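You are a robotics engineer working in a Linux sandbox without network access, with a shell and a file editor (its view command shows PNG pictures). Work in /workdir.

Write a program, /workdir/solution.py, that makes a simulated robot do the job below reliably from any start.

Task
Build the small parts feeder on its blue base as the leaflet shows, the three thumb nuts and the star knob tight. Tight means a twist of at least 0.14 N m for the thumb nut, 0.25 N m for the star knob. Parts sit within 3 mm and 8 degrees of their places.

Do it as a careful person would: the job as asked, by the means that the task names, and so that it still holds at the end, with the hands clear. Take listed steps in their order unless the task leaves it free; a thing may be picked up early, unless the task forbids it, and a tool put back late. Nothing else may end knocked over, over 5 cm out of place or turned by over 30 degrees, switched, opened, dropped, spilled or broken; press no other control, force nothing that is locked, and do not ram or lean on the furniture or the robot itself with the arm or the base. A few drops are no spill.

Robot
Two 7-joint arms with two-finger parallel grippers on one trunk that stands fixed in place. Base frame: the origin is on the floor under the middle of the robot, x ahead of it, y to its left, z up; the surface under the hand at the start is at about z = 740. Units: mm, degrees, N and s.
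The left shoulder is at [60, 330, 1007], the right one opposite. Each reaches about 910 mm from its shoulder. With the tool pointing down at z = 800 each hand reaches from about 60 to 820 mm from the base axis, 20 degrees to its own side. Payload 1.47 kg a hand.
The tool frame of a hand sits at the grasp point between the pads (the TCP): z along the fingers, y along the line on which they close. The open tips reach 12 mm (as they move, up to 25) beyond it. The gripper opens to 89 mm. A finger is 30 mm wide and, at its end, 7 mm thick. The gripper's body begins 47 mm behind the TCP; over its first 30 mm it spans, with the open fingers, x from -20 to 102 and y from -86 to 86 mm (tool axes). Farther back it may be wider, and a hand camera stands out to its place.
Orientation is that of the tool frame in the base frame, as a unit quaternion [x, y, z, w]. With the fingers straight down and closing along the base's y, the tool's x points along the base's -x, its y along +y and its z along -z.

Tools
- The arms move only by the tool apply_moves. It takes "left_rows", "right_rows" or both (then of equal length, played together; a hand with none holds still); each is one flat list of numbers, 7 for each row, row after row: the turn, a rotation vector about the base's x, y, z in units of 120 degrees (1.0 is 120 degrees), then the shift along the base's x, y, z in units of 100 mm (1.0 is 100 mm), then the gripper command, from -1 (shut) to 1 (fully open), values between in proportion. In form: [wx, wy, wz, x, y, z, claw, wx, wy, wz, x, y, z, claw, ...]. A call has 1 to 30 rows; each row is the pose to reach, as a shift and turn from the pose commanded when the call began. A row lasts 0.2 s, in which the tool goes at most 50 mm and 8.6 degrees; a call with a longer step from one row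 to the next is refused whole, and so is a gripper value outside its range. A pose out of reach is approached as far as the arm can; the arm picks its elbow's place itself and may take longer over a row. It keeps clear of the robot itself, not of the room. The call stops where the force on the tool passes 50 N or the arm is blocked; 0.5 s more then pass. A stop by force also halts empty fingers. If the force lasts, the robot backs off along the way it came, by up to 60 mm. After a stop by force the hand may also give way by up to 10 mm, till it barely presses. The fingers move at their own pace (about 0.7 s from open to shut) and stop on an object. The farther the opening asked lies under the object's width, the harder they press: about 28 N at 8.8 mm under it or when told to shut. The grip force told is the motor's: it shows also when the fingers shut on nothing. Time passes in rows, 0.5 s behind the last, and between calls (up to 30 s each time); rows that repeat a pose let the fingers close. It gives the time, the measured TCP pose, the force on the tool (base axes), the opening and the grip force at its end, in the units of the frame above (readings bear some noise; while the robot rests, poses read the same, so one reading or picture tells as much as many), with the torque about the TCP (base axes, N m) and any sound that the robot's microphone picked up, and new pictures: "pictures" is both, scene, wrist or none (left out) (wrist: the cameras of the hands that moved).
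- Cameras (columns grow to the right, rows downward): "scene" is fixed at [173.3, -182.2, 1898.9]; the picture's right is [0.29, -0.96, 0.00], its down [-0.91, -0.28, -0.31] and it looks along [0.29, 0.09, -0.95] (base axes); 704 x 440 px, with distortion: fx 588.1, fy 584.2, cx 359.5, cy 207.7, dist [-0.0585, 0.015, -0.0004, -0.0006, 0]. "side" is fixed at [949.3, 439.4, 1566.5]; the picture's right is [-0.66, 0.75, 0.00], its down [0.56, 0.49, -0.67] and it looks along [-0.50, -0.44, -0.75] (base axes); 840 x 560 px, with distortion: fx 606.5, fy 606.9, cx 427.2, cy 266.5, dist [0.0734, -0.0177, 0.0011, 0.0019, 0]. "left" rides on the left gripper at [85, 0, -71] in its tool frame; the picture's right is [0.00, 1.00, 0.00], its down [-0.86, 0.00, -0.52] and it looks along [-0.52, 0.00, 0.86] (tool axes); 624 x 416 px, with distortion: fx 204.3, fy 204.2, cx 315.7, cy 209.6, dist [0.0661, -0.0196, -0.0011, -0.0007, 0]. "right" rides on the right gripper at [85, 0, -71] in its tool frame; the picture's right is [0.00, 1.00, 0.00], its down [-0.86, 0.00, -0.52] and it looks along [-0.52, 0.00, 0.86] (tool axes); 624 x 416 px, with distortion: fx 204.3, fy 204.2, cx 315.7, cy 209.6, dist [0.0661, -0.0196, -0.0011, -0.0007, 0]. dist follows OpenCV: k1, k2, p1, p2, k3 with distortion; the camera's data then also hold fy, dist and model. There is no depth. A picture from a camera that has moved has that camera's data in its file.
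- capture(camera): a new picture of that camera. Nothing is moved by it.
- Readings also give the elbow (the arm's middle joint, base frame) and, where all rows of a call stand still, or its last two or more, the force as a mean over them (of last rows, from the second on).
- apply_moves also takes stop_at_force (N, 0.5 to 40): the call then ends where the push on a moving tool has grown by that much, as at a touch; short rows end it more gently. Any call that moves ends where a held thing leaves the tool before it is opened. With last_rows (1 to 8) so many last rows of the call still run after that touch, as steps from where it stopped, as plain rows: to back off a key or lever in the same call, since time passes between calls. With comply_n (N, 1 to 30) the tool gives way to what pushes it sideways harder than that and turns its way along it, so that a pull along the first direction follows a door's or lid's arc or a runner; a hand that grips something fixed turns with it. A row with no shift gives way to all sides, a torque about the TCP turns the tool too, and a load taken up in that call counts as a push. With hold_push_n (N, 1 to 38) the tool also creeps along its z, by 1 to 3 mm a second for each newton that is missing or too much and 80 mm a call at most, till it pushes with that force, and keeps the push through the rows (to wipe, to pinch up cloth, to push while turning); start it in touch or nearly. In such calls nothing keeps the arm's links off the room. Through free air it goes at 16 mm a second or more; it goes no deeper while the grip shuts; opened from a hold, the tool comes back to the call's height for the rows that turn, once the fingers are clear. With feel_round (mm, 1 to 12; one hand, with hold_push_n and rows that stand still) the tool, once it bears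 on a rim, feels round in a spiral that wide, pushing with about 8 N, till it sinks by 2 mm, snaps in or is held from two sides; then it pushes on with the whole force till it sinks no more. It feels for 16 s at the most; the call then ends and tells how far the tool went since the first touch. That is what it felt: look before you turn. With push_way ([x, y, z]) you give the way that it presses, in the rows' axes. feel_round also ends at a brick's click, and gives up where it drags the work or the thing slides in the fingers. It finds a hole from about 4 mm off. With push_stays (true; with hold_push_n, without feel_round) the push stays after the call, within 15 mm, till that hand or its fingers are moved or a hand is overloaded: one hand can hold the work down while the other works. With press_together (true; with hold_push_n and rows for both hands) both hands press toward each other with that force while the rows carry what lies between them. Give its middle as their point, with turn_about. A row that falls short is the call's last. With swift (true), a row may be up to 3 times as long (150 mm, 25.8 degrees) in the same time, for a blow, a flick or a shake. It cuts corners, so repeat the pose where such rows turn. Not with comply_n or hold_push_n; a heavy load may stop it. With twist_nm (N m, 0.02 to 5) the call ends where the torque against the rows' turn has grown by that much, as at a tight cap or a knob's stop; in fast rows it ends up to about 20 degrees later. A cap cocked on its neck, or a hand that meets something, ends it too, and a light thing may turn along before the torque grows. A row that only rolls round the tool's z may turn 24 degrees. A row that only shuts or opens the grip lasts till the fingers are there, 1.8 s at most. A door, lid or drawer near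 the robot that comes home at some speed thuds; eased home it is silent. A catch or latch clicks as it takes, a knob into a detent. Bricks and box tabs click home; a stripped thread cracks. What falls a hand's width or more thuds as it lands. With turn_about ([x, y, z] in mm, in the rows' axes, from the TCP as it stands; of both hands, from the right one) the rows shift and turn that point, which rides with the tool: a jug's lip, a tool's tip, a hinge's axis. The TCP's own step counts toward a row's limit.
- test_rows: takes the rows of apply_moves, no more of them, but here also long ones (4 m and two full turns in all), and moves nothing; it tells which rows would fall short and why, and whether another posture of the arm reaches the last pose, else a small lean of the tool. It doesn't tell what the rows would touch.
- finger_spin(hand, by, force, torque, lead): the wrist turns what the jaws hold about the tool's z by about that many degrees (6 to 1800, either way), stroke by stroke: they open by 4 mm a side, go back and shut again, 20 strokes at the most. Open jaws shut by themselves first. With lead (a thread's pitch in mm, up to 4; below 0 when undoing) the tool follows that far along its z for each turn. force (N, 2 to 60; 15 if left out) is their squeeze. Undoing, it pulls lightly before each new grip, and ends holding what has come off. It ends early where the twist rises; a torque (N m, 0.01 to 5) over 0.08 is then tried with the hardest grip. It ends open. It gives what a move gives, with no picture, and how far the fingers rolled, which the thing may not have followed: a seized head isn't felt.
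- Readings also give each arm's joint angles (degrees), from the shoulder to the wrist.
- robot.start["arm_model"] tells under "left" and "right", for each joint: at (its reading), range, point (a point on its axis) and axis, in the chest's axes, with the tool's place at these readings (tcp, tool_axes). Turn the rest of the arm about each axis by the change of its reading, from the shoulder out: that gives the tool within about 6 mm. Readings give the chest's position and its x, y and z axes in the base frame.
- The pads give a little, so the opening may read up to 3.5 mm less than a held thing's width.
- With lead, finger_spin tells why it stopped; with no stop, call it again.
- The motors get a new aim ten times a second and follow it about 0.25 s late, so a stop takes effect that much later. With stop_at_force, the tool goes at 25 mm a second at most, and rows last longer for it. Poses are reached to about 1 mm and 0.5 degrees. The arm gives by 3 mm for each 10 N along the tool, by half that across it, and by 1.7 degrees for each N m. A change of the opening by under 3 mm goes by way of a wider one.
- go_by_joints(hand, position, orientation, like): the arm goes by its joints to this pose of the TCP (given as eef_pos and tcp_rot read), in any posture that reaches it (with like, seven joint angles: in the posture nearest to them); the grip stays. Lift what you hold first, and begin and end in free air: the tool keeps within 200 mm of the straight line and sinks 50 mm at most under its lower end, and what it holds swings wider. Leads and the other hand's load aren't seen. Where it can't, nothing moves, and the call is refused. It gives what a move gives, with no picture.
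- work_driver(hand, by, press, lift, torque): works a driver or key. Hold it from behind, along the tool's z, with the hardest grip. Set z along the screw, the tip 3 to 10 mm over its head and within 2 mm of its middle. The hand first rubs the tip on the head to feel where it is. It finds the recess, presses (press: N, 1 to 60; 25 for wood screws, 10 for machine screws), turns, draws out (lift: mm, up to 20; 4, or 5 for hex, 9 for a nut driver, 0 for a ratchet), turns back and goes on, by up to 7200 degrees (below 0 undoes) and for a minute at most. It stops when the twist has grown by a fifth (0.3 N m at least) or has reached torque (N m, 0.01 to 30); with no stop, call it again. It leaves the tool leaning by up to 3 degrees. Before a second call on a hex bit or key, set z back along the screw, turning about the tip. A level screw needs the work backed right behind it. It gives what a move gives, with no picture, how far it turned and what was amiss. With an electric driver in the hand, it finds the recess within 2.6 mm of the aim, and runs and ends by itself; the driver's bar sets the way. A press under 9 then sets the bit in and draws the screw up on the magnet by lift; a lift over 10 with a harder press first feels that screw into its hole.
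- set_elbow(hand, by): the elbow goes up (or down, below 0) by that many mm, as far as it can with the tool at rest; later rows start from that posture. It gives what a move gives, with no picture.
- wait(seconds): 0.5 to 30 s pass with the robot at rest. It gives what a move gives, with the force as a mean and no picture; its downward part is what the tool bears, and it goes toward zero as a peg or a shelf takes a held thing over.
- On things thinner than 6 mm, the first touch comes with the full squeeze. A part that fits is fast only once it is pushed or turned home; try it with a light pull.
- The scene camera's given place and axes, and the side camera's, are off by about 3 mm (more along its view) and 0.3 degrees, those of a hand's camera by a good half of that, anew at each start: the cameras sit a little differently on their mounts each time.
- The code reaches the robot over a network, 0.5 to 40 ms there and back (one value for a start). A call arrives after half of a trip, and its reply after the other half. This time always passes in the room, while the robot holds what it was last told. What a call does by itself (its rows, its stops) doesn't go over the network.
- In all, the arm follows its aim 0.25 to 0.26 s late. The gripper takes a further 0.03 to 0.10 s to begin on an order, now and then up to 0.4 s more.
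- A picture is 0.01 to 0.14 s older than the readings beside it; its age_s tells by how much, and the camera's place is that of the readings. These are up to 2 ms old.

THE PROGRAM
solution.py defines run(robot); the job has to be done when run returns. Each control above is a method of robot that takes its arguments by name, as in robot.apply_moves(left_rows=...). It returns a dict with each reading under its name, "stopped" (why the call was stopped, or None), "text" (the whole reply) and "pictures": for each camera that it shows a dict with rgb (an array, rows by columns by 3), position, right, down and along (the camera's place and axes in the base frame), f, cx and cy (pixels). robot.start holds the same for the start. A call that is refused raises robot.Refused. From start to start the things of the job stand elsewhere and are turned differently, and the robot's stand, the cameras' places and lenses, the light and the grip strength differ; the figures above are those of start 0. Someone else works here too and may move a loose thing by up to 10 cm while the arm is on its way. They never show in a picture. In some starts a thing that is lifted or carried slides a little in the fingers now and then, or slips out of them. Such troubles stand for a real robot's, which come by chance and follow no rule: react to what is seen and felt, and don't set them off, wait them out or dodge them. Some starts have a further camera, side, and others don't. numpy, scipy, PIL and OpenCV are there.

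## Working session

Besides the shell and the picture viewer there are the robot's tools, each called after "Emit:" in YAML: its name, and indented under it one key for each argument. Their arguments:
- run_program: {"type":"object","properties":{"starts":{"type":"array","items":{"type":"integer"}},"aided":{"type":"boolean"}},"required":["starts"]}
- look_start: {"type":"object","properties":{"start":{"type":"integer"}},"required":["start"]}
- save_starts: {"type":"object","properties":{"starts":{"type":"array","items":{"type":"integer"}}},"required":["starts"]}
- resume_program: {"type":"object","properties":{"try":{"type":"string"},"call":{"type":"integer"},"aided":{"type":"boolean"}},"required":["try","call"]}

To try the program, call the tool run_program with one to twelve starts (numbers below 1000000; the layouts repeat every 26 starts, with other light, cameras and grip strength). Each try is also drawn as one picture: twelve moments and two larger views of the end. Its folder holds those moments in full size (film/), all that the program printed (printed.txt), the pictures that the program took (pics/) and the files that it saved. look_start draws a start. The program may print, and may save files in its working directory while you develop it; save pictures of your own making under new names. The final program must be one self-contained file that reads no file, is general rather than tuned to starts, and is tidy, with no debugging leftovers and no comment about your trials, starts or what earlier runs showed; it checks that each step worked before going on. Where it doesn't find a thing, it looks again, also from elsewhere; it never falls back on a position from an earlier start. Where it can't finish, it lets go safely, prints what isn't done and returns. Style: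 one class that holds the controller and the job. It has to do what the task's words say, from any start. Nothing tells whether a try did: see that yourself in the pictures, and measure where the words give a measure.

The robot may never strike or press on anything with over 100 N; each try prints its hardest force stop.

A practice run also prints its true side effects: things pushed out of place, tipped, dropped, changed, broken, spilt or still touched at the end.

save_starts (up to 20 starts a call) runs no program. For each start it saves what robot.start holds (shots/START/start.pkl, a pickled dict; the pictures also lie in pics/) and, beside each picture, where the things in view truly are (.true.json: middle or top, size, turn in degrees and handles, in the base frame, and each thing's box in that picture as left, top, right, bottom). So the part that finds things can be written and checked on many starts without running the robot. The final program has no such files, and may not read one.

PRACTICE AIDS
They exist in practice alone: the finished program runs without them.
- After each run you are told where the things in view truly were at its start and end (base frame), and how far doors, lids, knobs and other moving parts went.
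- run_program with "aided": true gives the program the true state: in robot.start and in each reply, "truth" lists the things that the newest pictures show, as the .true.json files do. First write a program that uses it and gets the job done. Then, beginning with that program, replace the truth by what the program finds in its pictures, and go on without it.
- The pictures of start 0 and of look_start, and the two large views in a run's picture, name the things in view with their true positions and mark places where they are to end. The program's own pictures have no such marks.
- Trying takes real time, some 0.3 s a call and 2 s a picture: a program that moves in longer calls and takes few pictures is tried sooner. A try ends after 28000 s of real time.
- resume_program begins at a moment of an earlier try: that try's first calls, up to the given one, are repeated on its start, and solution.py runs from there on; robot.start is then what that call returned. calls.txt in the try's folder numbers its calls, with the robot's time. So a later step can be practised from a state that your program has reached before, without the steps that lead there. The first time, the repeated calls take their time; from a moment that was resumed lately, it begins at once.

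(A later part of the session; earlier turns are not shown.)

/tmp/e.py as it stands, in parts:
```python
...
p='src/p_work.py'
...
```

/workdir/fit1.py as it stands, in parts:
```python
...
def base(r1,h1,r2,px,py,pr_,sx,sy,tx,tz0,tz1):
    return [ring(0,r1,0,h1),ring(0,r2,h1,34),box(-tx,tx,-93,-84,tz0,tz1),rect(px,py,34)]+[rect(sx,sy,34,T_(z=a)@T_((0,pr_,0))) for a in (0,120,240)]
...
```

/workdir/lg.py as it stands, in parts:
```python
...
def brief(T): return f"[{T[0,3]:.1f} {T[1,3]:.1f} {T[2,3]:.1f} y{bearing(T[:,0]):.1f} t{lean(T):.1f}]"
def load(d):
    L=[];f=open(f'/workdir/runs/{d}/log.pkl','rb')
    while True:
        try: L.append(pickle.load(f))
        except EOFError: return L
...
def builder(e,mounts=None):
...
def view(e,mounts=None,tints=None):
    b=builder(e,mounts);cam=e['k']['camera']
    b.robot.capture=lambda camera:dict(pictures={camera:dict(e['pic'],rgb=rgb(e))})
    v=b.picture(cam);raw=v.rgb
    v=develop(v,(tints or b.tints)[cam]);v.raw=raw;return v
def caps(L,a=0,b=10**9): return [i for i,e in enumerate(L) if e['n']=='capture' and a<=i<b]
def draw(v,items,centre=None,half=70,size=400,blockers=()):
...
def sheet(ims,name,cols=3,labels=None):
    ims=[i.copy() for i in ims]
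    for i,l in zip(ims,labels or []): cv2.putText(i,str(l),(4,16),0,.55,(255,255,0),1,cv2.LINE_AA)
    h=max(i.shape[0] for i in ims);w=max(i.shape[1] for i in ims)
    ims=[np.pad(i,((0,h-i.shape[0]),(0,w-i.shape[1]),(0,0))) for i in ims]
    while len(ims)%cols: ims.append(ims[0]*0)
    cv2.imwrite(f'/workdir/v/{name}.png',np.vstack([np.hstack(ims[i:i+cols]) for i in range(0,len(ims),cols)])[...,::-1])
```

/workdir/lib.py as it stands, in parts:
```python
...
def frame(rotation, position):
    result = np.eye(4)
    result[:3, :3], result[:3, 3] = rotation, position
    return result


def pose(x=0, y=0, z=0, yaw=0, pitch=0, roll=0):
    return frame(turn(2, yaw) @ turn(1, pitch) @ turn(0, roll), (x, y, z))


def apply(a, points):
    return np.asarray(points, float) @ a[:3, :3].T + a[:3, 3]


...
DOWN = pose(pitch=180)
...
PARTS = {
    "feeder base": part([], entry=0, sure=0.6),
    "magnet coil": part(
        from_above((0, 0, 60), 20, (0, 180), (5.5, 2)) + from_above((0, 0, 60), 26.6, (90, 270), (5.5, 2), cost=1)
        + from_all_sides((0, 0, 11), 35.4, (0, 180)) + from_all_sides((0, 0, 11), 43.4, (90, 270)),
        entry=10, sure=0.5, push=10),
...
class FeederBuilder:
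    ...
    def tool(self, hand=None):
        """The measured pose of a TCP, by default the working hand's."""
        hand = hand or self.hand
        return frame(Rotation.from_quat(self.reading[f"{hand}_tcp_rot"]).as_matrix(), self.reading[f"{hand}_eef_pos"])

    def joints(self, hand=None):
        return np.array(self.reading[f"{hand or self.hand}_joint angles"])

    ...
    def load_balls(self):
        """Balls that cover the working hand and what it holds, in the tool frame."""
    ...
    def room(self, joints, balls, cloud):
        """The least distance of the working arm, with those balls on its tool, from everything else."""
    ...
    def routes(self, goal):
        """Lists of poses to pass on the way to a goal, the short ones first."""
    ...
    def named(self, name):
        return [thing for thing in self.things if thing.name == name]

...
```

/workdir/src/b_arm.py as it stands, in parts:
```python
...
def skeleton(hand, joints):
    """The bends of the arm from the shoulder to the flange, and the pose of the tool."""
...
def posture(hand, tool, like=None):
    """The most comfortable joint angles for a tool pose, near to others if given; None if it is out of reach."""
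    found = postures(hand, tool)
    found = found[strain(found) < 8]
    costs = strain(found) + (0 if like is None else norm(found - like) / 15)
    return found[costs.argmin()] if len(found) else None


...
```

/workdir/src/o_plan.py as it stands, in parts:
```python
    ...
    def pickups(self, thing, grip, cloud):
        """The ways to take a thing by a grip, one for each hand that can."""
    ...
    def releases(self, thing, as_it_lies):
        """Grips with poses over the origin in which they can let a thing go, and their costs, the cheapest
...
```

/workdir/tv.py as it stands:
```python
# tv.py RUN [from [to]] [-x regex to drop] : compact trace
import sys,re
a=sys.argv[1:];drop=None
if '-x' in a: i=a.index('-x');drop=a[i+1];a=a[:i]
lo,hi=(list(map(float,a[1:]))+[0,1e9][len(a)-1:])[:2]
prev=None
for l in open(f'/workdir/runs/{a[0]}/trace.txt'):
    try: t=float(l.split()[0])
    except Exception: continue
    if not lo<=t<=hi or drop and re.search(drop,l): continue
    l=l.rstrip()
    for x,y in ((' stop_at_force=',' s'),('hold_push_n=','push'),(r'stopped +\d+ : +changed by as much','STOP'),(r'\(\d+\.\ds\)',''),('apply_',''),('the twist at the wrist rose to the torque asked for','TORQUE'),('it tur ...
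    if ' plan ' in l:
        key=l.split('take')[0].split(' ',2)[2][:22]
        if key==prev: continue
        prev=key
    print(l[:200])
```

```bash
cd /workdir; N=30 python3 q6.py 020_start60 020_start67 | cut -c1-200; cat lg.py; cat z1.py; python3 tv.py 020_start67 333 377 | cut -c1-230
```

```text
020_start60 134
  1426#890-891 pack [ 466 -119  808]->[ 467 -117  814] t3 while jet
  1426#890-891 pack [547 -73 808]->[548 -71 810] t3 while jet
  1426#890-891 plate [493 -72 871]->[496 -67 874] t3 while jet
  1426#890-891 bowl [489 -76 890]->[492 -70 893] t3 while jet
  1426#890-891 cone [494 -72 881]->[497 -67 883] t3 while jet
  1426#890-891 washer [494 -73 891]->[497 -67 894] t3 while jet
  1426#890-891 nut [472 -23 848]->[474 -19 849] t3 while jet
  1426#890-891 nut [547 -79 848]->[549 -75 850] t3 while jet
  1426#890-891 nut [ 460 -116  848]->[ 463 -112  854] t3 while jet
  1427#891-892 pack [ 467 -117  814]->[ 466 -119  808] t0 while jet
  1427#891-892 pack [548 -71 810]->[547 -73 808] t0 while jet
  1427#891-892 plate [496 -67 874]->[493 -72 871] t0 while jet
  1427#891-892 bowl [492 -70 893]->[489 -76 890] t0 while jet
  1427#891-892 cone [497 -67 883]->[494 -72 881] t0 while jet
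  1427#891-892 washer [497 -67 894]->[494 -73 891] t0 while jet
  1427#891-892 nut [474 -19 849]->[472 -23 848] t0 while jet
  1427#891-892 nut [549 -75 850]->[547 -79 848] t0 while jet
  1427#891-892 nut [ 463 -112  854]->[ 460 -116  848] t0 while jet
  1567#990-991 pack [ 466 -119  808]->[ 467 -118  813] t2 while jet
  1567#990-991 plate [493 -72 871]->[496 -69 873] t2 while jet
  1567#990-991 bowl [489 -76 890]->[491 -72 892] t2 while jet
  1567#990-991 cone [494 -72 881]->[496 -68 883] t2 while jet
  1567#990-991 washer [494 -73 891]->[496 -68 893] t2 while jet
  1567#990-991 nut [472 -23 848]->[473 -20 849] t2 while jet
  1567#990-991 nut [547 -79 848]->[548 -76 849] t2 while jet
  1567#990-991 nut [ 460 -116  848]->[ 462 -113  853] t2 while jet
  1568#991-992 pack [ 467 -118  813]->[ 467 -120  809] t0 while jet
  1568#991-992 plate [496 -69 873]->[494 -73 872] t0 while jet
  1568#991-992 bowl [491 -72 892]->[490 -77 890] t0 while jet
  1568#991-992 cone [496 -68 883]->[495 -73 881] t0 while jet
020_start67 10
  404#316-317 pack [434 -83 808]->[437 -81 810] t6 while nut
  404#316-317 pack [ 432 -177  808]->[ 434 -174  809] t4 while nut
  405#317-318 pack [ 516 -130  809]->[ 508 -124  812] t12 while nut
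  405#317-318 pack [ 434 -174  809]->[ 430 -176  810] t4 while nut
  406#318-319 pack [ 508 -124  812]->[ 507 -121  812] t16 while nut
  406#318-319 pack [466 -61 789]->[468 -65 788] t79 while nut
  406#318-319 pack [ 430 -176  810]->[ 433 -176  808] t0 while nut
  423#326-327 pack [ 509 -120  812]->[ 510 -117  812] t20 while nut
  427#327-328 pack [ 510 -117  812]->[514 -98 800] t61 while nut
  427#327-328 cone [472  41 749]->[468  58 749] t0 while nut
from lib import *
import pickle,sys,os,time
np.set_printoptions(suppress=True,precision=2,linewidth=200)
def brief(T): return f"[{T[0,3]:.1f} {T[1,3]:.1f} {T[2,3]:.1f} y{bearing(T[:,0]):.1f} t{lean(T):.1f}]"
def load(d):
    L=[];f=open(f'/workdir/runs/{d}/log.pkl','rb')
    while True:
        try: L.append(pickle.load(f))
        except EOFError: return L
def rgb(e): return cv2.imdecode(e['pic']['png'],1)
class R:
    Refused=KeyError
def builder(e,mounts=None):
    st=e['state'];r=R();r.start=dict(st['reading'],pictures={c:0 for c in st['mounts']})
    b=FeederBuilder(r)
    for k,v in st.items():
        if k not in('things','held','reading'): setattr(b,k,v)
    if mounts: b.mounts=mounts
    b.things=[Record(**t,model=SHAPES[t['name']]) for t in st['things']]
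    for t in b.things:
        if getattr(t,'step',None) is not None: t.step=STEPS[t.step]
    b.base=b.things[0] if b.things else None;b.held=None if st['held'] is None else b.things[st['held']]
    return b
def view(e,mounts=None,tints=None):
    b=builder(e,mounts);cam=e['k']['camera']
    b.robot.capture=lambda camera:dict(pictures={camera:dict(e['pic'],rgb=rgb(e))})
    v=b.picture(cam);raw=v.rgb
    v=develop(v,(tints or b.tints)[cam]);v.raw=raw;return v
def caps(L,a=0,b=10**9): return [i for i,e in enumerate(L) if e['n']=='capture' and a<=i<b]
def draw(v,items,centre=None,half=70,size=400,blockers=()):
    H,W=v.free.shape
    if centre is None: x0,y0,k=0,0,size/H;out=cv2.resize(v.raw,None,fx=k,fy=k,interpolation=cv2.INTER_CUBIC)
    else:
        c,r,d=project(v,np.array([centre],float));h=half*v.focal/d[0];x0,y0,k=c[0]-h,r[0]-h,size/2/h
        out=cv2.warpAffine(v.raw,np.array([[k,0,-k*(x0-.5)-.5],[0,k,-k*(y0-.5)-.5]]),(size,size),flags=cv2.INTER_CUBIC)
    for (m,P),col in zip(items,[(255,0,0),(0,255,0),(255,0,255),(0,255,255),(255,255,0)]*9):
        E=seen_edges(m,apply(inverse(P),v.pose[:3,3]),blockers,P)
        c,r,_=project(v,apply(P,E[:,:3]))
        for x,y in zip(c,r): cv2.circle(out,(int(((x-x0+.5)*k-.5)*16),int(((y-y0+.5)*k-.5)*16)),14,col,-1,cv2.LINE_AA,4)
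    return out
def sheet(ims,name,cols=3,labels=None):
    ims=[i.copy() for i in ims]
    for i,l in zip(ims,labels or []): cv2.putText(i,str(l),(4,16),0,.55,(255,255,0),1,cv2.LINE_AA)
    h=max(i.shape[0] for i in ims);w=max(i.shape[1] for i in ims)
    ims=[np.pad(i,((0,h-i.shape[0]),(0,w-i.shape[1]),(0,0))) for i in ims]
    while len(ims)%cols: ims.append(ims[0]*0)
    cv2.imwrite(f'/workdir/v/{name}.png',np.vstack([np.hstack(ims[i:i+cols]) for i in range(0,len(ims),cols)])[...,::-1])
import sys
from lg import *
L=load(sys.argv[1]);a,b=map(int,sys.argv[2:4]);names=sys.argv[4:] or ['plate']
for i in range(a,b):
    e=L[i];r=e['r'];k=e['k']
    if e['n']=='capture': print(i,'capture');continue
    h=k.get('hand') or ('left' if 'left_rows' in k else 'right')
    rows=np.reshape(k[h+'_rows'],(-1,7)) if e['n']=='apply_moves' else None
    tr=[(x['centre'],x['yaw'],x['tilt']) for x in r.get('truth') or [] if any(x['name'].endswith(n) for n in names)]
    print(i,e['n'][:5],r['t'],'' if rows is None else f"{len(rows)}r {(rows[-1]*[120,120,120,100,100,100,1]).round(2)}",{a:v for a,v in k.items() if a in('twist_nm','stop_at_force','hold_push_n')},r[h+'_eef_pos'],'o',r[h+'_opening'],'g',r[h+'_grip_force'],'F',r[h+'_wrist_force'],'j',r[h+'_joint angles'][6],str(r['stopped'] or '')[:60],tr)
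339 #266 inspect plate right 2v q2.36[329.9 250.2 740.2 y16.1 t0.2] truth d[-0.1 0.3 0.4] y136.0 t0 
339 #266 plan plate FIT right c2.4 w41.5 take[329.9 250.3 777.2 y46.1 t179.8] o56 leave[459.6 -129.3 871.0 y59.7 t179.9] o56 goal[459.6 -129.4 834.0 y29.7 t0.1] 
353 #276 pick plate True o41.9 g27.6 F[-0.2 0.9 -5.2] held d[0.1 -0.1 -0.3] t0/0 
358 #279 sight [0 -0.1 0.2 -0.1 0.2 -0.1] o41.9 held d[-0.2 -0.2 0.1] t0/0 
360 #282 sight [0.1 0 -0.1 0 0 0 ] o41.9 held d[0.2 -0.5 0 ] t0/0 
361 #284 s3 [459.7 -129.3 871.5] F [-0.5 0.8 -3.0] o 41.9 STOP held d[-0.5 -0.4 0.4] t0/0
364 #285 push10 [460.3 -128.9 871.5] F [-3.0 -2.5 6.6] o 41.9 held d[0.1 0 0.4] t0/0
366 #286 insert True at[0.5 0.3 0.1 0.1 -0.1 0.2] held d[0 -0.1 0.4] t0/0 
376 #296 seated plate True q1.83 off[-0.4 0.1 -0.4 -0.1 0 0.2] truth d[-0.2 0.5 0.3] y150.0 t0 ==== 
376 #296 plan nut FIT left c3.4 w19 take[329.8 -170.3 779.3 y-171.3 t180.0] o33 leave[513.7 -136.9 872.3 y179.8 t179.9] o33 goal[513.7 -136.9 841.0 y-150.2 t0.1] 
```

View /workdir/runs/020_start67/film.png

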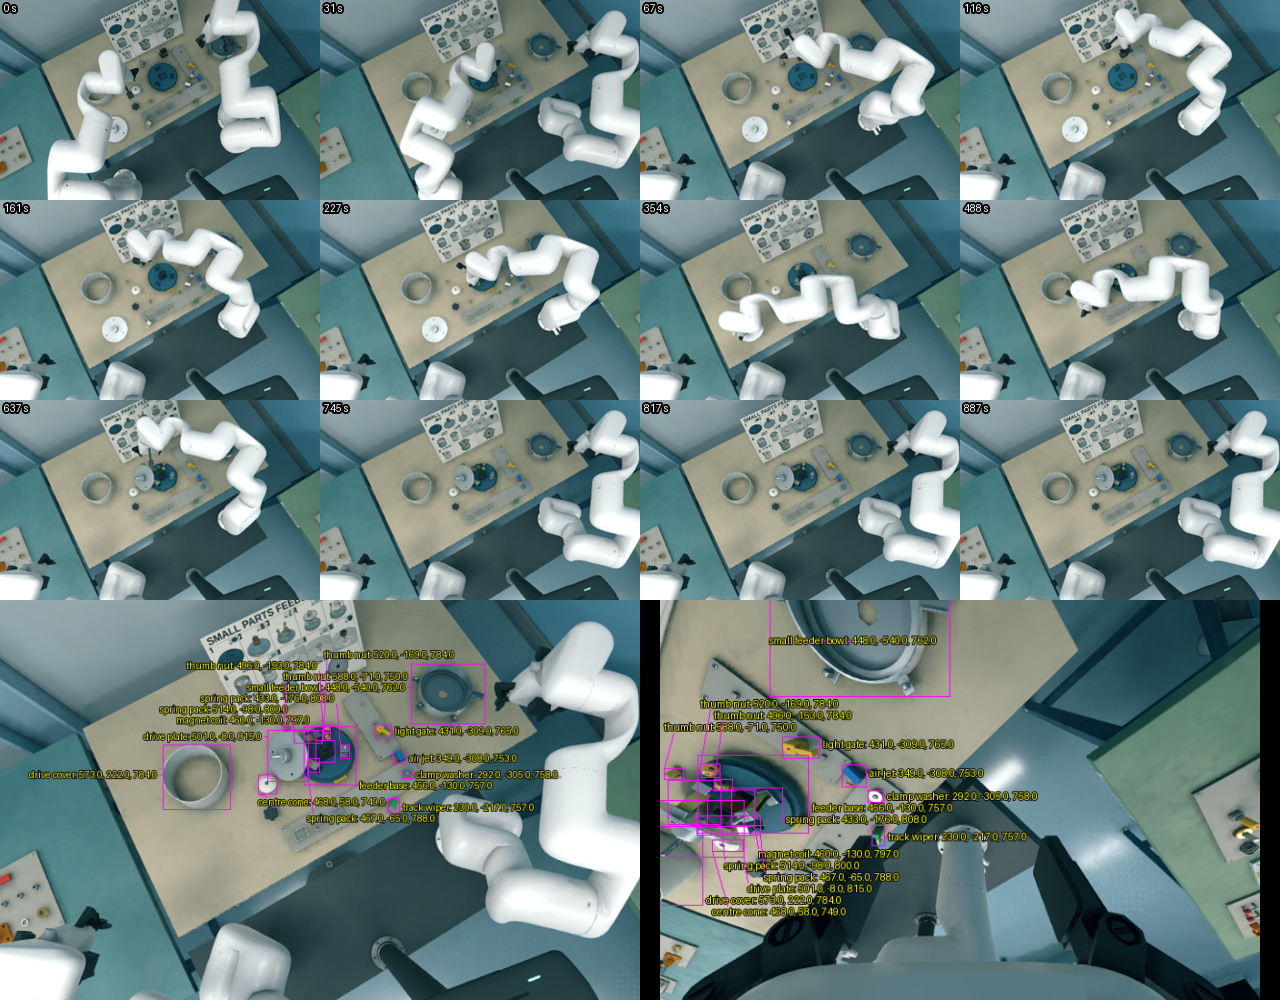

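```bash
cd /workdir; export OMP_NUM_THREADS=1; python3 z1.py 020_start67 308 322 plate | cut -c1-260; python3 z1.py 020_start60 888 894 bowl | cut -c1-260;  python3 z1.py 020_start60 988 994 bowl | cut -c1-260; N=200 python3 q6.py 020_start60 | grep bowl
```

```text
308 apply 392.9 1r [ 0. -0.  0.  0.  0.  0.  1.] {} [329.7, -171.1, 863.5] o 89.0 g 0.0 F [0.2, 0.3, 0.5] j -108.4  [([460.0, -130.0, 871.0], 150.0, 0)]
309 capture
310 apply 396.3 14r [  0.    -0.     0.     0.     0.   -66.    -0.26] {'stop_at_force': 8} [328.8, -170.3, 797.4] o 33.0 g 0.0 F [-0.2, 0.2, 0.0] j -107.7  [([460.0, -130.0, 871.0], 150.0, 0)]
311 apply 397.0 1r [ 0.   -0.    0.    0.84 -0.3  -0.07 -0.26] {} [330.4, -170.0, 797.7] o 33.0 g 0.0 F [-0.2, 0.7, -0.3] j -107.8  [([460.0, -130.0, 871.0], 150.0, 0)]
312 apply 398.3 4r [  0.    -0.     0.    -0.    -0.   -18.    -0.26] {'stop_at_force': 8} [330.4, -170.6, 779.1] o 33.0 g 0.1 F [0.5, 0.8, -1.0] j -107.6  [([460.0, -130.0, 871.0], 150.0, 0)]
313 apply 399.4 1r [ 0. -0.  0.  0.  0.  0. -1.] {} [330.2, -170.5, 778.8] o 19.2 g 27.9 F [0.8, -0.6, 0.6] j -107.6  [([460.0, -130.0, 871.0], 150.0, 0)]
314 apply 400.7 4r [ 0. -0.  0.  0.  0. 12. -1.] {'stop_at_force': 25} [330.3, -170.1, 791.4] o 19.2 g 28.2 F [-0.1, 0.1, -0.6] j -107.6  [([460.0, -130.0, 871.0], 150.0, 0)]
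315 apply 402.0 4r [ 0. -0.  0.  0.  0. 90. -1.] {} [332.4, -171.1, 882.4] o 19.2 g 27.7 F [0.7, 1.2, -1.1] j -108.5  [([460.0, -130.0, 871.0], 150.0, 0)]
316 go_by 403.1  {} [391.6, -160.1, 923.3] o 19.2 g 28.1 F [0.2, 0.0, -0.2] j -117.3  [([460.0, -130.0, 871.0], 150.0, 0)]
317 go_by 403.9  {} [452.5, -149.1, 924.4] o 19.2 g 27.6 F [-0.2, -0.7, -0.5] j -125.3  [([466.0, -127.0, 873.0], 147.0, 0)]
318 go_by 404.8  {} [513.9, -135.5, 902.9] o 19.2 g 27.5 F [0.0, 0.5, -1.5] j -134.1  [([486.0, -63.0, 852.0], 84.0, 27)]
319 apply 405.6 1r [-0. -0. -0.  0.  0.  0. -1.] {} [513.7, -136.5, 904.5] o 19.2 g 27.7 F [0.4, 0.3, -0.7] j -134.2  [([488.0, -58.0, 847.0], 76.0, 29)]
320 capture
321 apply 407.0 4r [ -0.    -0.46   0.    -1.79   0.04 -15.09  -1.  ] {'stop_at_force': 4} [513.4, -137.0, 888.4] o 19.2 g 27.9 F [0.4, -0.7, -0.8] j -134.1  [([488.0, -58.0, 847.0], 76.0, 29)]
888 go_by 1423.3  {} [523.3, -205.9, 881.4] o 88.8 g 0.1 F [0.2, 0.0, 1.2] j 86.1  [([489.0, -76.0, 890.0], -89.0, 0)]
889 apply 1424.8 1r [0. 0. 0. 0. 0. 0. 1.] {} [523.3, -205.9, 881.5] o 88.8 g 0.2 F [0.1, -0.3, 0.2] j 86.1  [([489.0, -76.0, 890.0], -89.0, 0)]
890 capture
891 go_by 1426.3  {} [559.5, -164.6, 910.5] o 88.8 g 0.3 F [-2.0, -5.7, 0.3] j 75.0  [([492.0, -70.0, 893.0], -88.0, 3)]
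892 go_by 1427.3  {} [596.6, -118.0, 910.9] o 88.8 g 0.1 F [0.4, -0.1, -0.1] j 63.3  [([489.0, -76.0, 890.0], -87.0, 0)]
893 go_by 1429.1  {} [633.1, -76.1, 890.3] o 88.8 g 0.1 F [-0.3, 1.1, 0.1] j 51.4  [([489.0, -76.0, 890.0], -87.0, 0)]
988 go_by 1564.9  {} [523.2, -205.0, 881.7] o 88.8 g 0.2 F [-0.1, 0.2, 0.4] j 86.5  [([489.0, -76.0, 890.0], -87.0, 0)]
989 apply 1565.6 1r [0. 0. 0. 0. 0. 0. 1.] {} [523.4, -205.9, 881.8] o 88.8 g 0.1 F [-0.1, -0.1, -0.1] j 86.2  [([489.0, -76.0, 890.0], -87.0, 0)]
990 capture
991 go_by 1567.4  {} [556.2, -164.8, 908.8] o 89.0 g 0.5 F [-10.3, -5.5, 2.3] j 74.8  [([491.0, -72.0, 892.0], -85.0, 2)]
992 go_by 1568.4  {} [596.7, -117.7, 911.4] o 89.0 g 0.2 F [0.2, 0.1, 1.1] j 63.1  [([490.0, -77.0, 890.0], -83.0, 0)]
993 go_by 1569.4  {} [633.5, -74.3, 890.6] o 89.0 g 0.1 F [-0.1, -0.4, 0.3] j 51.6  [([489.0, -77.0, 890.0], -83.0, 0)]
  1426#890-891 bowl [489 -76 890]->[492 -70 893] t3 while jet
  1427#891-892 bowl [492 -70 893]->[489 -76 890] t0 while jet
  1567#990-991 bowl [489 -76 890]->[491 -72 892] t2 while jet
  1568#991-992 bowl [491 -72 892]->[490 -77 890] t0 while jet
  1611#1024-1025 bowl [490 -76 890]->[514 -47 902] t18 while jet
  1613#1025-1026 bowl [514 -47 902]->[491 -80 891] t1 while jet
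  1629#1038-1039 bowl [492 -79 890]->[516 -86 899] t11 while jet
  1631#1041-1042 bowl [516 -86 899]->[492 -79 890] t0 while jet
  1642#1050-1051 bowl [492 -79 890]->[481 -79 893] t5 while jet
  1643#1051-1052 bowl [481 -79 893]->[475 -99 899] t12 while jet
  1646#1054-1055 bowl [475 -99 899]->[427 -85 897] t31 while jet
  1647#1055-1056 bowl [427 -85 897]->[259 -80 820] t87 while jet
  1648#1056-1057 bowl [259 -80 820]->[253 -83 817] t88 while jet
```

```bash
cd /workdir; export OMP_NUM_THREADS=1; cat > w1.py <<'EOF'
from lg import *
L=load('020_start60');c=caps(L,840,850);e=L[c[-1]];b=builder(e)
t=b.named('track wiper')[0];t.lost=False;print(brief(t.pose),t.pose,brief(b.base.pose))
cloud=b.cloud(t);n=0
for g in PARTS[t.name].grips:
    for m in b.pickups(t,g,cloud):
        n+=1
        if m.hand=='right':print(m.hand,round(m.cost,1),g.width,g.point,brief(m.take.tool),m.take.tool[:3,2],brief(g.pose))
print(n,len(b.releases(t,False)),len(b.releases(t,True)))
V=[view(L[i]) for i in c]
sheet([draw(v,[(t.model,t.pose)],apply(t.pose,t.model.centre),80) for v in V],'a')
EOF
python3 w1.py | tail -40
```

```text
right 2.1 18 [ 0.  0. 24.] [511.0 -190.5 781.0 y-97.7 t133.0] [ 0.12  0.72 -0.68] [-14.2 0.0 34.0 y180.0 t105.0]
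right 3.2 18 [ 0.  0. 24.] [511.5 -187.1 784.7 y-97.7 t133.0] [ 0.12  0.72 -0.68] [-12.9 0.0 38.8 y180.0 t105.0]
right 1.8 18 [ 0.  0. 24.] [510.9 -191.3 779.4 y-98.1 t148.0] [ 0.09  0.52 -0.85] [-14.1 0.0 32.1 y180.0 t120.0]
right 2.3 18 [ 0.  0. 24.] [511.7 -186.3 782.5 y-98.1 t148.0] [ 0.09  0.52 -0.85] [-11.1 0.0 37.3 y180.0 t120.0]
right 1.8 18 [ 0.  0. 24.] [510.2 -196.3 776.2 y-98.1 t148.0] [ 0.09  0.52 -0.85] [-17.1 0.0 27.0 y180.0 t120.0]
right 5.0 18 [ 0.  0. 24.] [512.2 -182.1 785.2 y-98.1 t148.0] [ 0.09  0.52 -0.85] [-8.6 0.0 41.7 y180.0 t120.0]
right 3.7 18 [ 0.  0. 24.] [509.6 -200.5 773.5 y-98.1 t148.0] [ 0.09  0.52 -0.85] [-19.6 0.0 22.6 y180.0 t120.0]
right 3.0 18 [ 0.  0. 24.] [510.7 -192.7 783.1 y-97.7 t133.0] [ 0.12  0.72 -0.68] [-17.1 0.0 34.8 y180.0 t105.0]
right 4.1 18 [ 0.  0. 24.] [511.1 -189.3 786.7 y-97.7 t133.0] [ 0.12  0.72 -0.68] [-15.8 0.0 39.6 y180.0 t105.0]
right 2.6 18 [ 0.  0. 24.] [510.7 -192.9 781.9 y-98.1 t148.0] [ 0.09  0.52 -0.85] [-16.7 0.0 33.6 y180.0 t120.0]
right 3.0 18 [ 0.  0. 24.] [511.4 -187.8 785.1 y-98.1 t148.0] [ 0.09  0.52 -0.85] [-13.7 0.0 38.8 y180.0 t120.0]
right 3.0 18 [ 0.  0. 24.] [510.0 -197.9 778.7 y-98.1 t148.0] [ 0.09  0.52 -0.85] [-19.7 0.0 28.5 y180.0 t120.0]
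right 6.2 18 [ 0.  0. 24.] [512.0 -183.6 787.7 y-98.1 t148.0] [ 0.09  0.52 -0.85] [-11.2 0.0 43.2 y180.0 t120.0]
right 4.8 18 [ 0.  0. 24.] [509.4 -202.1 776.1 y-98.1 t148.0] [ 0.09  0.52 -0.85] [-22.2 0.0 24.1 y180.0 t120.0]
right 3.7 18 [ 0.  0. 24.] [510.4 -194.1 784.4 y-97.7 t133.0] [ 0.12  0.72 -0.68] [-19.0 0.0 35.3 y180.0 t105.0]
right 4.8 18 [ 0.  0. 24.] [510.9 -190.7 788.1 y-97.7 t133.0] [ 0.12  0.72 -0.68] [-17.7 0.0 40.1 y180.0 t105.0]
right 3.3 18 [ 0.  0. 24.] [510.5 -193.9 783.6 y-98.1 t148.0] [ 0.09  0.52 -0.85] [-18.4 0.0 34.6 y180.0 t120.0]
right 3.8 18 [ 0.  0. 24.] [511.2 -188.9 786.8 y-98.1 t148.0] [ 0.09  0.52 -0.85] [-15.4 0.0 39.8 y180.0 t120.0]
right 3.7 18 [ 0.  0. 24.] [509.8 -198.9 780.4 y-98.1 t148.0] [ 0.09  0.52 -0.85] [-21.4 0.0 29.5 y180.0 t120.0]
right 6.2 18 [ 0.  0. 24.] [511.8 -184.7 789.4 y-98.1 t148.0] [ 0.09  0.52 -0.85] [-12.9 0.0 44.2 y180.0 t120.0]
right 5.5 18 [ 0.  0. 24.] [509.2 -203.1 777.8 y-98.1 t148.0] [ 0.09  0.52 -0.85] [-23.9 0.0 25.1 y180.0 t120.0]
right 5.3 18 [ 0.  0. 24.] [509.9 -198.6 772.3 y82.3 t133.0] [ 0.12  0.72 -0.68] [-17.3 0.0 22.4 y-0.0 t105.0]
right 1.5 18 [ 0.  0. 24.] [510.2 -197.0 773.2 y82.9 t118.0] [ 0.14  0.87 -0.47] [-16.3 0.0 24.0 y-0.0 t90.0]
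right 2.7 18 [ 0.  0. 24.] [509.8 -199.8 767.9 y82.9 t118.0] [ 0.14  0.87 -0.47] [-16.3 0.0 18.0 y-0.0 t90.0]
right 1.8 18 [ 0.  0. 24.] [510.5 -194.2 778.5 y82.9 t118.0] [ 0.14  0.87 -0.47] [-16.3 0.0 30.0 y-0.0 t90.0]
right 2.8 18 [ 0.  0. 24.] [510.8 -191.9 782.9 y82.9 t118.0] [ 0.14  0.87 -0.47] [-16.3 0.0 35.0 y-0.0 t90.0]
right 6.4 18 [ 0.  0. 24.] [509.6 -200.8 774.3 y82.3 t133.0] [ 0.12  0.72 -0.68] [-20.2 0.0 23.2 y-0.0 t105.0]
right 5.6 18 [ 0.  0. 24.] [509.1 -204.1 770.7 y82.3 t133.0] [ 0.12  0.72 -0.68] [-21.5 0.0 18.4 y-0.0 t105.0]
right 2.7 18 [ 0.  0. 24.] [509.7 -199.6 774.6 y82.9 t118.0] [ 0.14  0.87 -0.47] [-19.3 0.0 24.0 y-0.0 t90.0]
right 3.7 18 [ 0.  0. 24.] [509.4 -202.4 769.3 y82.9 t118.0] [ 0.14  0.87 -0.47] [-19.3 0.0 18.0 y-0.0 t90.0]
right 3.0 18 [ 0.  0. 24.] [510.1 -196.8 779.9 y82.9 t118.0] [ 0.14  0.87 -0.47] [-19.3 0.0 30.0 y-0.0 t90.0]
right 3.8 18 [ 0.  0. 24.] [510.4 -194.5 784.3 y82.9 t118.0] [ 0.14  0.87 -0.47] [-19.3 0.0 35.0 y-0.0 t90.0]
right 7.1 18 [ 0.  0. 24.] [509.3 -202.2 775.7 y82.3 t133.0] [ 0.12  0.72 -0.68] [-22.1 0.0 23.7 y-0.0 t105.0]
right 6.1 18 [ 0.  0. 24.] [508.9 -205.6 772.0 y82.3 t133.0] [ 0.12  0.72 -0.68] [-23.4 0.0 18.9 y-0.0 t105.0]
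right 3.5 18 [ 0.  0. 24.] [509.5 -201.4 775.5 y82.9 t118.0] [ 0.14  0.87 -0.47] [-21.3 0.0 24.0 y-0.0 t90.0]
right 4.5 18 [ 0.  0. 24.] [509.1 -204.2 770.2 y82.9 t118.0] [ 0.14  0.87 -0.47] [-21.3 0.0 18.0 y-0.0 t90.0]
right 3.8 18 [ 0.  0. 24.] [509.8 -198.6 780.8 y82.9 t118.0] [ 0.14  0.87 -0.47] [-21.3 0.0 30.0 y-0.0 t90.0]
right 4.6 18 [ 0.  0. 24.] [510.1 -196.2 785.2 y82.9 t118.0] [ 0.14  0.87 -0.47] [-21.3 0.0 35.0 y-0.0 t90.0]
right 8.6 18 [ 0.  0. 24.] [509.5 -200.8 781.0 y84.8 t103.0] [ 0.15  0.96 -0.23] [-23.4 0.0 29.1 y180.0 t75.0]
39 571 571
```

View /workdir/v/a.png

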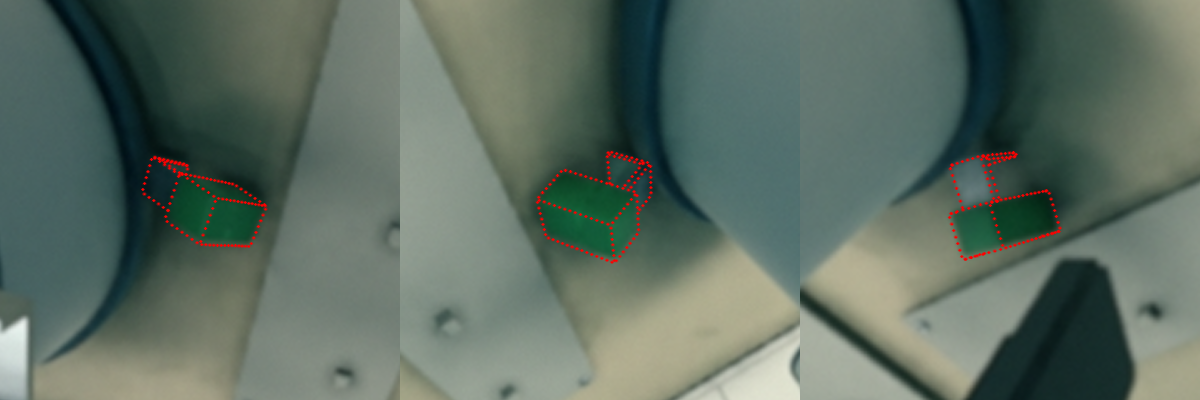

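```bash
cd /workdir; cat mock.py; ls shots | tr '\n' ' '; ls runs/*/log.pkl | tr '\n' ' '
```

```text
# kinematic mock: exercises control flow and planning with perfect vision.  python3 mock.py START...
import sys,pickle,time,traceback,os
src=open('/workdir/solution.py').read()
os.makedirs('/tmp/mock',exist_ok=True)
G={'__name__':'sol'};exec(compile(src,'solution.py','exec'),G);globals().update({k:v for k,v in G.items() if not k.startswith('__')})
class Ref(Exception): pass
class Mock:
    Refused=Ref
    def __init__(s):
        s.T={h:PARK[h].copy() for h in HANDS};s.q={h:posture(h,PARK[h]) for h in HANDS};s.o=dict.fromkeys(HANDS,89.);s.t=0;s.n=0
        s.start=dict(s.rep(),pictures=dict.fromkeys(HANDS+('scene',)))
    def rep(s,why=None):
        r=dict(t=s.t,stopped=why,text='');s.n+=1
        for h in HANDS: r.update({h+'_eef_pos':s.T[h][:3,3].round(1).tolist(),h+'_tcp_rot':Rotation.from_matrix(s.T[h][:3,:3]).as_quat(),h+'_joint angles':s.q[h],h+'_opening':s.o[h],h+'_wrist_force':[0,0,0],h+'_ft_torque':[0,0,0],h+'_grip_force':0})
        return r
    def apply_moves(s,left_rows=None,right_rows=None,**k):
        h='left' if left_rows else 'right';R=np.reshape(left_rows or right_rows,(-1,7));T0=s.T[h];prev=T0
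        assert len(R)<=30 and np.abs(R[:,6]).max()<=1
        for r in R:
            T=frame(Rotation.from_rotvec(r[:3]*120,degrees=True).as_matrix()@T0[:3,:3],T0[:3,3]+r[3:6]*100)
            d=difference(T,prev);assert norm(d[:3])<=50 and norm(d[3:])<=(24 if norm(d[:3])<1e-6 else 8.6),d
            s.t+=max(.2,norm(d[:3])/25*('stop_at_force' in k));prev=T
        s.T[h]=T;s.t+=.5;Q=postures(h,T)
        if len(Q): s.q[h]=Q[((np.abs(Q-s.q[h])*(1,1,1,1,1,1,.1)).max(1)+10*strain(Q)).argmin()]
        else: print('   unreachable row',brief(T))
        s.o[h]=(R[-1,6]+1)/2*89
        if s.o[h]<CUR.get('w',0)-3: s.o[h]=CUR['w']
        if 'twist_nm' in k:
            s.k=getattr(s,'k',0)+1
            if s.k%5>2: return s.rep('twist')
        return s.rep()
    def go_by_joints(s,hand,position,orientation,like):
        s.T[hand]=frame(Rotation.from_quat(orientation).as_matrix(),position);s.t+=np.abs(s.q[hand]-like).max()/52+1;s.q[hand]=np.array(like);return s.rep()
    def finger_spin(s,hand,**k):
        s.t+=150;s.o[hand]+=8;return s.rep('the twist at the wrist rose to the torque asked for')
    def wait(s,seconds): s.t+=seconds;return s.rep()
    def __getattr__(s,n): raise AttributeError(n)
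def settled(t,P):
    P=P.copy();tl=lean(P)
    if P[2,3]<TABLE+60 and not CUR['b'].on_feeder(Record(pose=P,model=t.model)):
        want=0 if tl<30 else 90 if tl<150 else 180
        if abs(tl-want)>1 and t.name in('thumb nut','centre cone','star knob') or tl<30: P=pose(*P[:3,3])@frame(swing(P[:3,2],unit(P[:3,2]*(1,1,0)) if want==90 else (0,0,1-want/90))@P[:3,:3],(0,0,0))
        P=raised(P,TABLE-lowest(t.model,P))
    return P
F=FeederBuilder
def picture(b,cam): return Record(pose=b.tool(cam if cam in HANDS else None)@HAND_CAMERA,covers=[],camera=cam)
F.picture=picture;G['develop']=lambda v,t:v
G['refine']=lambda m,st,*a,**k:st
G['judge']=lambda *a,**k:np.array([1.,1.])
G['polish']=lambda m,p,*a:p
G['rate']=lambda m,p,*a:np.zeros(len(p))
G['likeliest']=lambda m,p,*a:(p[0],1.5)
def find_at(m,spot,views,others,last=None):
    t=min((t for t in CUR['b'].things if t.model is m),key=lambda t:norm(apply(t.pose,anchor_of(m))-spot));return t.pose,1.5
G['find_at']=find_at
_pick=F.pick
def pick(b,t,m): CUR['w']=m.grip.width;return _pick(b,t,m)
F.pick=pick
_sd=F.set_down
def set_down(b,*m):
    t=b.held;r=_sd(b,*m)
    if r: t.pose=settled(t,t.pose)
    return r
F.set_down=set_down
G['flush']=lambda:None
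for s in map(int,sys.argv[1:]):
    TRACE.clear();b=CUR['b']=F(Mock());t0=time.process_time()
    for n,P,q in pickle.load(open(f'/workdir/v/found{s}.pkl','rb')): b.things.append(new_thing(n,P,q))
    b.base=b.things[0];w=b.named('holders')[0].pose[:2,3];b.area=w+[(-80,-405),(600,765)];b.tints=dict.fromkeys(b.mounts);b.survey=lambda:None
    for st in STEPS[:int(os.environ.get('STEP',0))]:
        t=next(t for t in b.loose() if t.name==st.name);t.pose=b.named(st.carrier)[0].pose@st.seat;t.step=st
    if os.environ.get('HOOK'): exec(open(os.environ['HOOK']).read())
    try: b.build()
    except Exception: print(traceback.format_exc()[-500:])
    open(f'/tmp/mock/{s}.txt','w').write('\n'.join(TRACE)+'\n')
    print(s,'t',round(b.robot.t),'calls',b.robot.n,'cpu',round(time.process_time()-t0),'rests',sum('set_down' in l for l in TRACE),'failed',sum('FAILED' in l for l in TRACE),'open',len(b.open_steps()),flush=True)
0 1 10 11 12 13 14 15 16 17 18 19 2 20 21 22 23 24 25 3 4 5 6 7 8 9 runs/003_start0/log.pkl runs/005_start0/log.pkl runs/006_start26/log.pkl runs/006_start27/log.pkl runs/006_start28/log.pkl runs/006_start29/log.pkl runs/007_start31/log.pkl runs/007_start34/log.pkl runs/007_start36/log.pkl runs/007_start37/log.pkl runs/007_start40/log.pkl runs/007_start41/log.pkl runs/007_start42/log.pkl runs/007_start43/log.pkl runs/007_start44/log.pkl runs/007_start45/log.pkl runs/007_start49/log.pkl runs/007_start50/log.pkl runs/010_start1/log.pkl runs/012_start13/log.pkl runs/012_start21/log.pkl runs/012_start27/log.pkl runs/012_start4/log.pkl runs/012_start6/log.pkl runs/015_start19/log.pkl runs/015_start22/log.pkl runs/016_start22/log.pkl runs/017_start22/log.pkl runs/019_start52/log.pkl runs/019_start54/log.pkl runs/019_start55/log.pkl runs/019_start61/log.pkl runs/019_start62/log.pkl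 runs/019_start69/log.pkl runs/019_start71/log.pkl runs/019_start74/log.pkl runs/020_start57/log.pkl runs/020_start58/log.pkl runs/020_start60/log.pkl runs/020_start63/log.pkl runs/020_start67/log.pkl runs/020_start70/log.pkl runs/020_start72/log.pkl runs/020_start77/log.pkl 
```

```bash
cd /workdir; grep -n "def colour_layer" -A22 src/*.py | cut -d- -f3- | cut -c1-170; grep -n "def grid_over" -A8 src/*.py | cut -c1-170; tail -22 runs/020_start70/trace.txt | head -12 | cut -c1-220; python3 tv.py 020_start70 1290 1400 | cut -c1-220 | head -30
```

```text
src/d_search.py:167:def colour_layer(views, material, grid):
    """How far the views agree that the points of a grid have a material's colour."""
    votes, weights = 0, 0.3
    for view in views:
        columns, rows, depth = project(view, grid)
        bins = sample(view.bins, columns, rows)
        weight = np.minimum(view.focal / depth, 1) * (bins > 0)
        votes, weights = votes + weight * VOTES[MATERIALS.index(material), bins].clip(-0.3), weights + weight
    return cv2.GaussianBlur(votes / weights, (0, 0), 1.5)


def table_span(views):
    """The near right and the far left corner of the table."""
    grid = grid_over(BENCH, 5, TABLE)
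    bare = cv2.morphologyEx((colour_layer(views, "table", grid) > 0.05).astype(np.uint8), cv2.MORPH_OPEN, np.ones((5, 5)))
    xs, ys = grid[0, bare.mean(0) > 0.2, 0], grid[bare.mean(1) > 0.2, 0, 1]
    return np.array([(xs.min(), ys.min()), (xs.max(), ys.max())])


def attitudes(model, tumbled):
    """Rotations to try for a thing that rests on a level surface, or for one that may lean or lie any way."""
    step = min(900 / model.radius, 22.5)
    if model.period is None:
src/c_camera.py:58:def grid_over(area, step, height=0):
src/c_camera.py-59-    return np.stack(np.meshgrid(*(np.arange(a, b + 0.1, step) for a, b in np.transpose(area)), [height]), -1)[:, :, 0]
src/c_camera.py-60-
src/c_camera.py-61-
src/c_camera.py-62-def table_colour(view):
src/c_camera.py-63-    """The colour of the table top as this camera shows it."""
src/c_camera.py-64-    colours = sample(view.rgb, *project(view, grid_over([(280, -450), (750, 450)], 8, TABLE))[:2]).reshape(-1, 3).astype(float)
src/c_camera.py-65-    colours = colours[colours[:, 1] > 50]
src/c_camera.py-66-    warmth = colours[:, 0] / (colours[:, 2] + 1)
         ~~~~~~~^^
  File "solution.py", line 2034, in build
    self.advance(steps[0])
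    ~~~~~~~~~~~~^^^^^^^^^^
  File "solution.py", line 1997, in advance
    self.locate(thing)
    ~~~~~~~~~~~^^^^^^^
  File "solution.py", line 1591, in locate
    for guess in self.spot(thing.name, views, area, 1, self.levels(area)):
                 ~~~~~~~~~^^^^^^^^^^^^^^^^^^^^^^^^^^^^^^^^^^^^^^^^^^^^^^^
  File "solution.py", line 2114, in g
    c = time.process_time(); CUR['grasp'] = self.held and self.held.grasp; r = f(self, *a, **k)
1304 #878 inspect air jet right 3v q1.12[463.3 -203.6 749.1 y-55.6 t88.4] truth d[-0.7 0.2 1.1] y-91.0 t90 
1304 #878 plan air jet REST right c12.5 w18 take[462.9 -193.1 769.6 y92.0 t118.4] o32 leave[462.3 -456.0 769.7 y93.7 t120.0] o32 goal[463.0 -467.0 749.5 y-106.5 t90.0] 
1321 #888 pick air jet True o17.9 g27.7 F[-0.2 -0.6 0.2] held d[-0.1 2 1.7] t88/93 
1324 #891 sight [-2.6 0 -0.1 0 -0.2 0 ] o17.9 held d[0 1.5 -0.4] t90/95 
1330 #894 s3 [462.3 -454.9 772.0] F [0.3 0.3 0.6] o 17.9 STOP held d[-0.1 1 -0.7] t90/94
1335 #897 set_down True 
1346 #907 inspect air jet right 3v q1.39[463.5 -468.4 751.1 y72.4 t93.3] truth d[0.4 1.1 1.6] y-85.0 t90 
1359 #915 pick air jet True o18.2 g28.5 F[0.0 0.3 -0.2] held d[-0.5 1.2 1.6] t93/90 
1359 #915 REFUSED go_by_joints it found no way there; nothing moved
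1359 #915 REFUSED go_by_joints it found no way there; nothing moved
1362 #917 REFUSED go_by_joints it found no way there; nothing moved
1367 #922 sight [0 0 0 0 -0.1 0 ] o18.2 held d[-1.3 -1 0.6] t0/4 
1378 #928 set_down True 
1378 #928 plan air jet FIT right c3.3 w18 take[467.4 -474.7 786.4 y-149.8 t179.9] o32 leave[379.4 -23.9 937.2 y-35.1 t179.9] o32 goal[383.1 -26.5 891.9 y-35.1 t0.1] 
1378 #928 travel FAILED [423.4 -479.4 903.6 y24.1 t180.0] 
1378 #928 travel FAILED [435.7 -506.7 903.6 y24.1 t180.0] 
1382 #929 travel FAILED [399.1 -461.8 903.6 y24.1 t180.0] 
1385 #930 travel FAILED [488.9 -498.2 881.3 y24.1 t180.0] 
1385 #930 travel FAILED [423.4 -479.4 903.6 y24.1 t180.0] 
1385 #930 travel FAILED [435.7 -506.7 903.6 y24.1 t180.0] 
1389 #931 travel FAILED [399.1 -461.8 903.6 y24.1 t180.0] 
1392 #932 travel FAILED [432.6 -536.5 903.6 y24.1 t180.0] 
1392 #932 inspect air jet right 0v q-0.03LOST[463.5 -476.9 741.1 y-149.8 t0.1] truth d[-0.8 -1.1 -117.9] y29.0 t4 
1392 #932 audit air jet 
1392 #932 Traceback (most recent call last):
1392 #932 END
```

```bash
cd /workdir; export OMP_NUM_THREADS=1; cat > w2.py <<'EOF'
from lg import *
L=load(sys.argv[1])
for i in range(int(sys.argv[2]),min(int(sys.argv[3]),len(L))):
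    e=L[i];k=e['k']
    if e['n']=='capture':continue
    h=k.get('hand') or ('left' if 'left_rows' in k else 'right')
    T=frame(Rotation.from_quat(e['r'][h+'_tcp_rot']).as_matrix(),e['r'][h+'_eef_pos'])
    print(i,e['n'][:5],h[0],brief(T),np.round(e['r'][h+'_joint angles']).astype(int),np.round(k['like']).astype(int) if 'like' in k else '',str(e['r']['stopped'] or '')[:80])
EOF
python3 w2.py 020_start70 905 932
```

```text
905 apply r [577.3 -378.6 890.4 y-16.6 t179.9] [ -9  14   4 112  -1  54  12]  
907 go_by r [461.3 -427.6 876.0 y95.0 t146.6] [ -6  -2   7 139 -44  51 -63] [-12  -2  13 139 -44  51 -63] 
908 apply r [461.5 -427.8 876.0 y94.8 t146.5] [ -6  -2   7 139 -44  51 -62]  
910 apply r [461.6 -427.7 786.4 y95.0 t146.5] [-12  12  11 139 -58  44 -47]  
911 apply r [461.3 -437.9 770.9 y94.9 t146.6] [-12  14  10 139 -61  42 -45]  
912 apply r [461.6 -437.7 771.2 y94.9 t146.5] [-12  14  10 139 -61  42 -45]  
913 apply r [462.2 -437.2 782.7 y94.9 t146.6] [-13  12  10 139 -59  42 -48]  
914 apply r [459.9 -438.7 885.9 y94.9 t146.6] [-12  -4  12 139 -44  51 -65]  
915 go_by r [539.1 -482.3 891.5 y71.2 t145.4] [-20   1   4 138 -60  22 -39] [-23   1   7 138 -59  22 -40] 
916 go_by r [563.3 -501.1 904.4 y63.5 t139.6] [-26   5  -3 138 -68  -7 -21] [-33   6   3 136 -74  -7 -15] 
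917 go_by r [534.0 -500.6 927.9 y58.9 t130.6] [-38  10  -6 135 -87 -36   8] [-40  10  -4 135 -86 -36   8] 
918 go_by r [444.7 -487.7 958.8 y29.8 t120.2] [ -52   15   -7  133 -105  -66   36] [ -53   15   -6  133 -105  -65   36] 
919 go_by r [444.4 -487.4 889.0 y30.2 t119.8] [-51  26  -9 136 -98 -65  21] [-51  25  -8 136 -98 -65  21] 
920 apply r [444.5 -487.5 889.0 y30.0 t120.1] [-51  25  -9 136 -98 -65  21]  
922 apply r [443.2 -486.8 778.6 y30.1 t120.0] [-53  45  -6 134 -88 -64   2]  
923 go_by r [444.6 -487.2 778.0 y30.1 t120.0] [-53  46  -6 133 -88 -64   2] [-53  45  -6 134 -88 -64   2] 
924 apply r [444.9 -487.7 770.4 y30.0 t119.9] [-53  47  -6 132 -88 -64   1]  
925 apply r [444.0 -488.2 769.3 y30.0 t119.9] [-53  47  -6 132 -88 -64   1]  
926 apply r [431.4 -495.7 779.0 y29.9 t120.0] [-54  46  -8 133 -90 -66   2]  
927 apply r [430.9 -494.7 880.6 y29.9 t120.0] [-52  27 -10 136 -99 -66  19]  
928 apply r [432.2 -495.7 910.7 y30.0 t119.9] [ -51   22  -11  135 -102  -67   25]  
929 apply r [431.6 -494.9 940.0 y30.0 t119.9] [ -50   18  -12  134 -104  -68   31]  
930 apply r [432.1 -496.3 969.8 y30.0 t119.9] [ -49   14  -12  132 -107  -68   37]  
931 apply r [431.9 -495.7 998.9 y30.0 t119.9] [ -48   10  -12  130 -109  -70   43]  
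```

```bash
cd /workdir; export OMP_NUM_THREADS=1; cat > w3.py <<'EOF'
from lg import *
L=load('020_start70');b=builder(L[921]);t=b.held;b.held=None;b.reading.update(L[927]['r']);b.aim['right']=b.tool();t.pose=pose(463.5,-476.9,741.1,yaw=-149.8)
goal=pose(423.4,-479.4,903.6,yaw=24.1+180)@DOWN;print(brief(goal))
balls,cloud=b.load_balls(),b.cloud();end=posture('right',goal);print(end)
for j in np.linspace(b.joints(),end,11): print(j.round(),skeleton('right',j)[1][:3,3].round(),round(b.room(j,balls,cloud)))
for route in list(b.routes(goal))[:12]:
    even=np.linspace(b.joints(),end,len(route)+2)
    print([None if (p:=posture('right',pl,l)) is None else p.round() for pl,l in zip(route,even[1:])])
EOF
python3 w3.py
```

```text
[423.4 -479.4 903.6 y24.1 t180.0]
[-13.9   -9.98  -8.27 138.68  -1.83  51.21 -45.  ]
[-52.  27. -10. 136. -99. -66.  19.] [ 431. -494.  881.] 21
[-48.  23. -10. 136. -89. -54.  13.] [ 469. -528.  871.] 7
[-44.  20. -10. 137. -79. -43.   6.] [ 496. -562.  871.] 3
[-40.  16. -10. 137. -70. -31.  -0.] [ 513. -594.  876.] 6
[-37.  12.  -9. 137. -60. -19.  -7.] [ 519. -618.  884.] 14
[-33.   8.  -9. 137. -50.  -7. -13.] [ 515. -631.  892.] 21
[-29.   5.  -9. 138. -41.   4. -19.] [ 503. -631.  897.] 27
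[-25.   1.  -9. 138. -31.  16. -26.] [ 487. -616.  899.] 30
[-21.  -3.  -9. 138. -21.  28. -32.] [ 467. -585.  899.] 32
[-18.  -6.  -8. 138. -12.  39. -39.] [ 446. -539.  899.] 35
[-14. -10.  -8. 139.  -2.  51. -45.] [ 423. -479.  904.] 43
[]
[array([ -46.,   20.,  -16.,  135., -102.,  -69.,   27.])]
[array([-15., -12.,  -7., 137.,  -2.,  55., -45.])]
[array([ -7., -21., -26., 150.,  29.,  37., -81.])]
[array([ -46.,   20.,  -16.,  135., -102.,  -69.,   27.]), array([-15., -12.,  -7., 137.,  -2.,  55., -45.])]
[array([ -29.,   10.,  -25.,  129., -121.,  -54.,   57.]), array([ -9., -19., -20., 147.,  16.,  41., -66.])]
[array([ -61.,   13.,    0.,  132., -109.,  -66.,   39.])]
[array([-16., -15.,  -6., 131.,  -2.,  64., -45.])]
[array([ -6., -26., -26., 146.,  21.,  44., -72.])]
[array([ -61.,   13.,    0.,  132., -109.,  -66.,   39.]), array([-16., -15.,  -6., 131.,  -2.,  64., -45.])]
[array([ 16., -38., -51., 150.,  10.,  36., -69.]), array([-14., -23., -15., 142.,  14.,  50., -63.])]
[array([ -33.,    8.,  -34.,  141., -109.,  -72.,   33.])]
```

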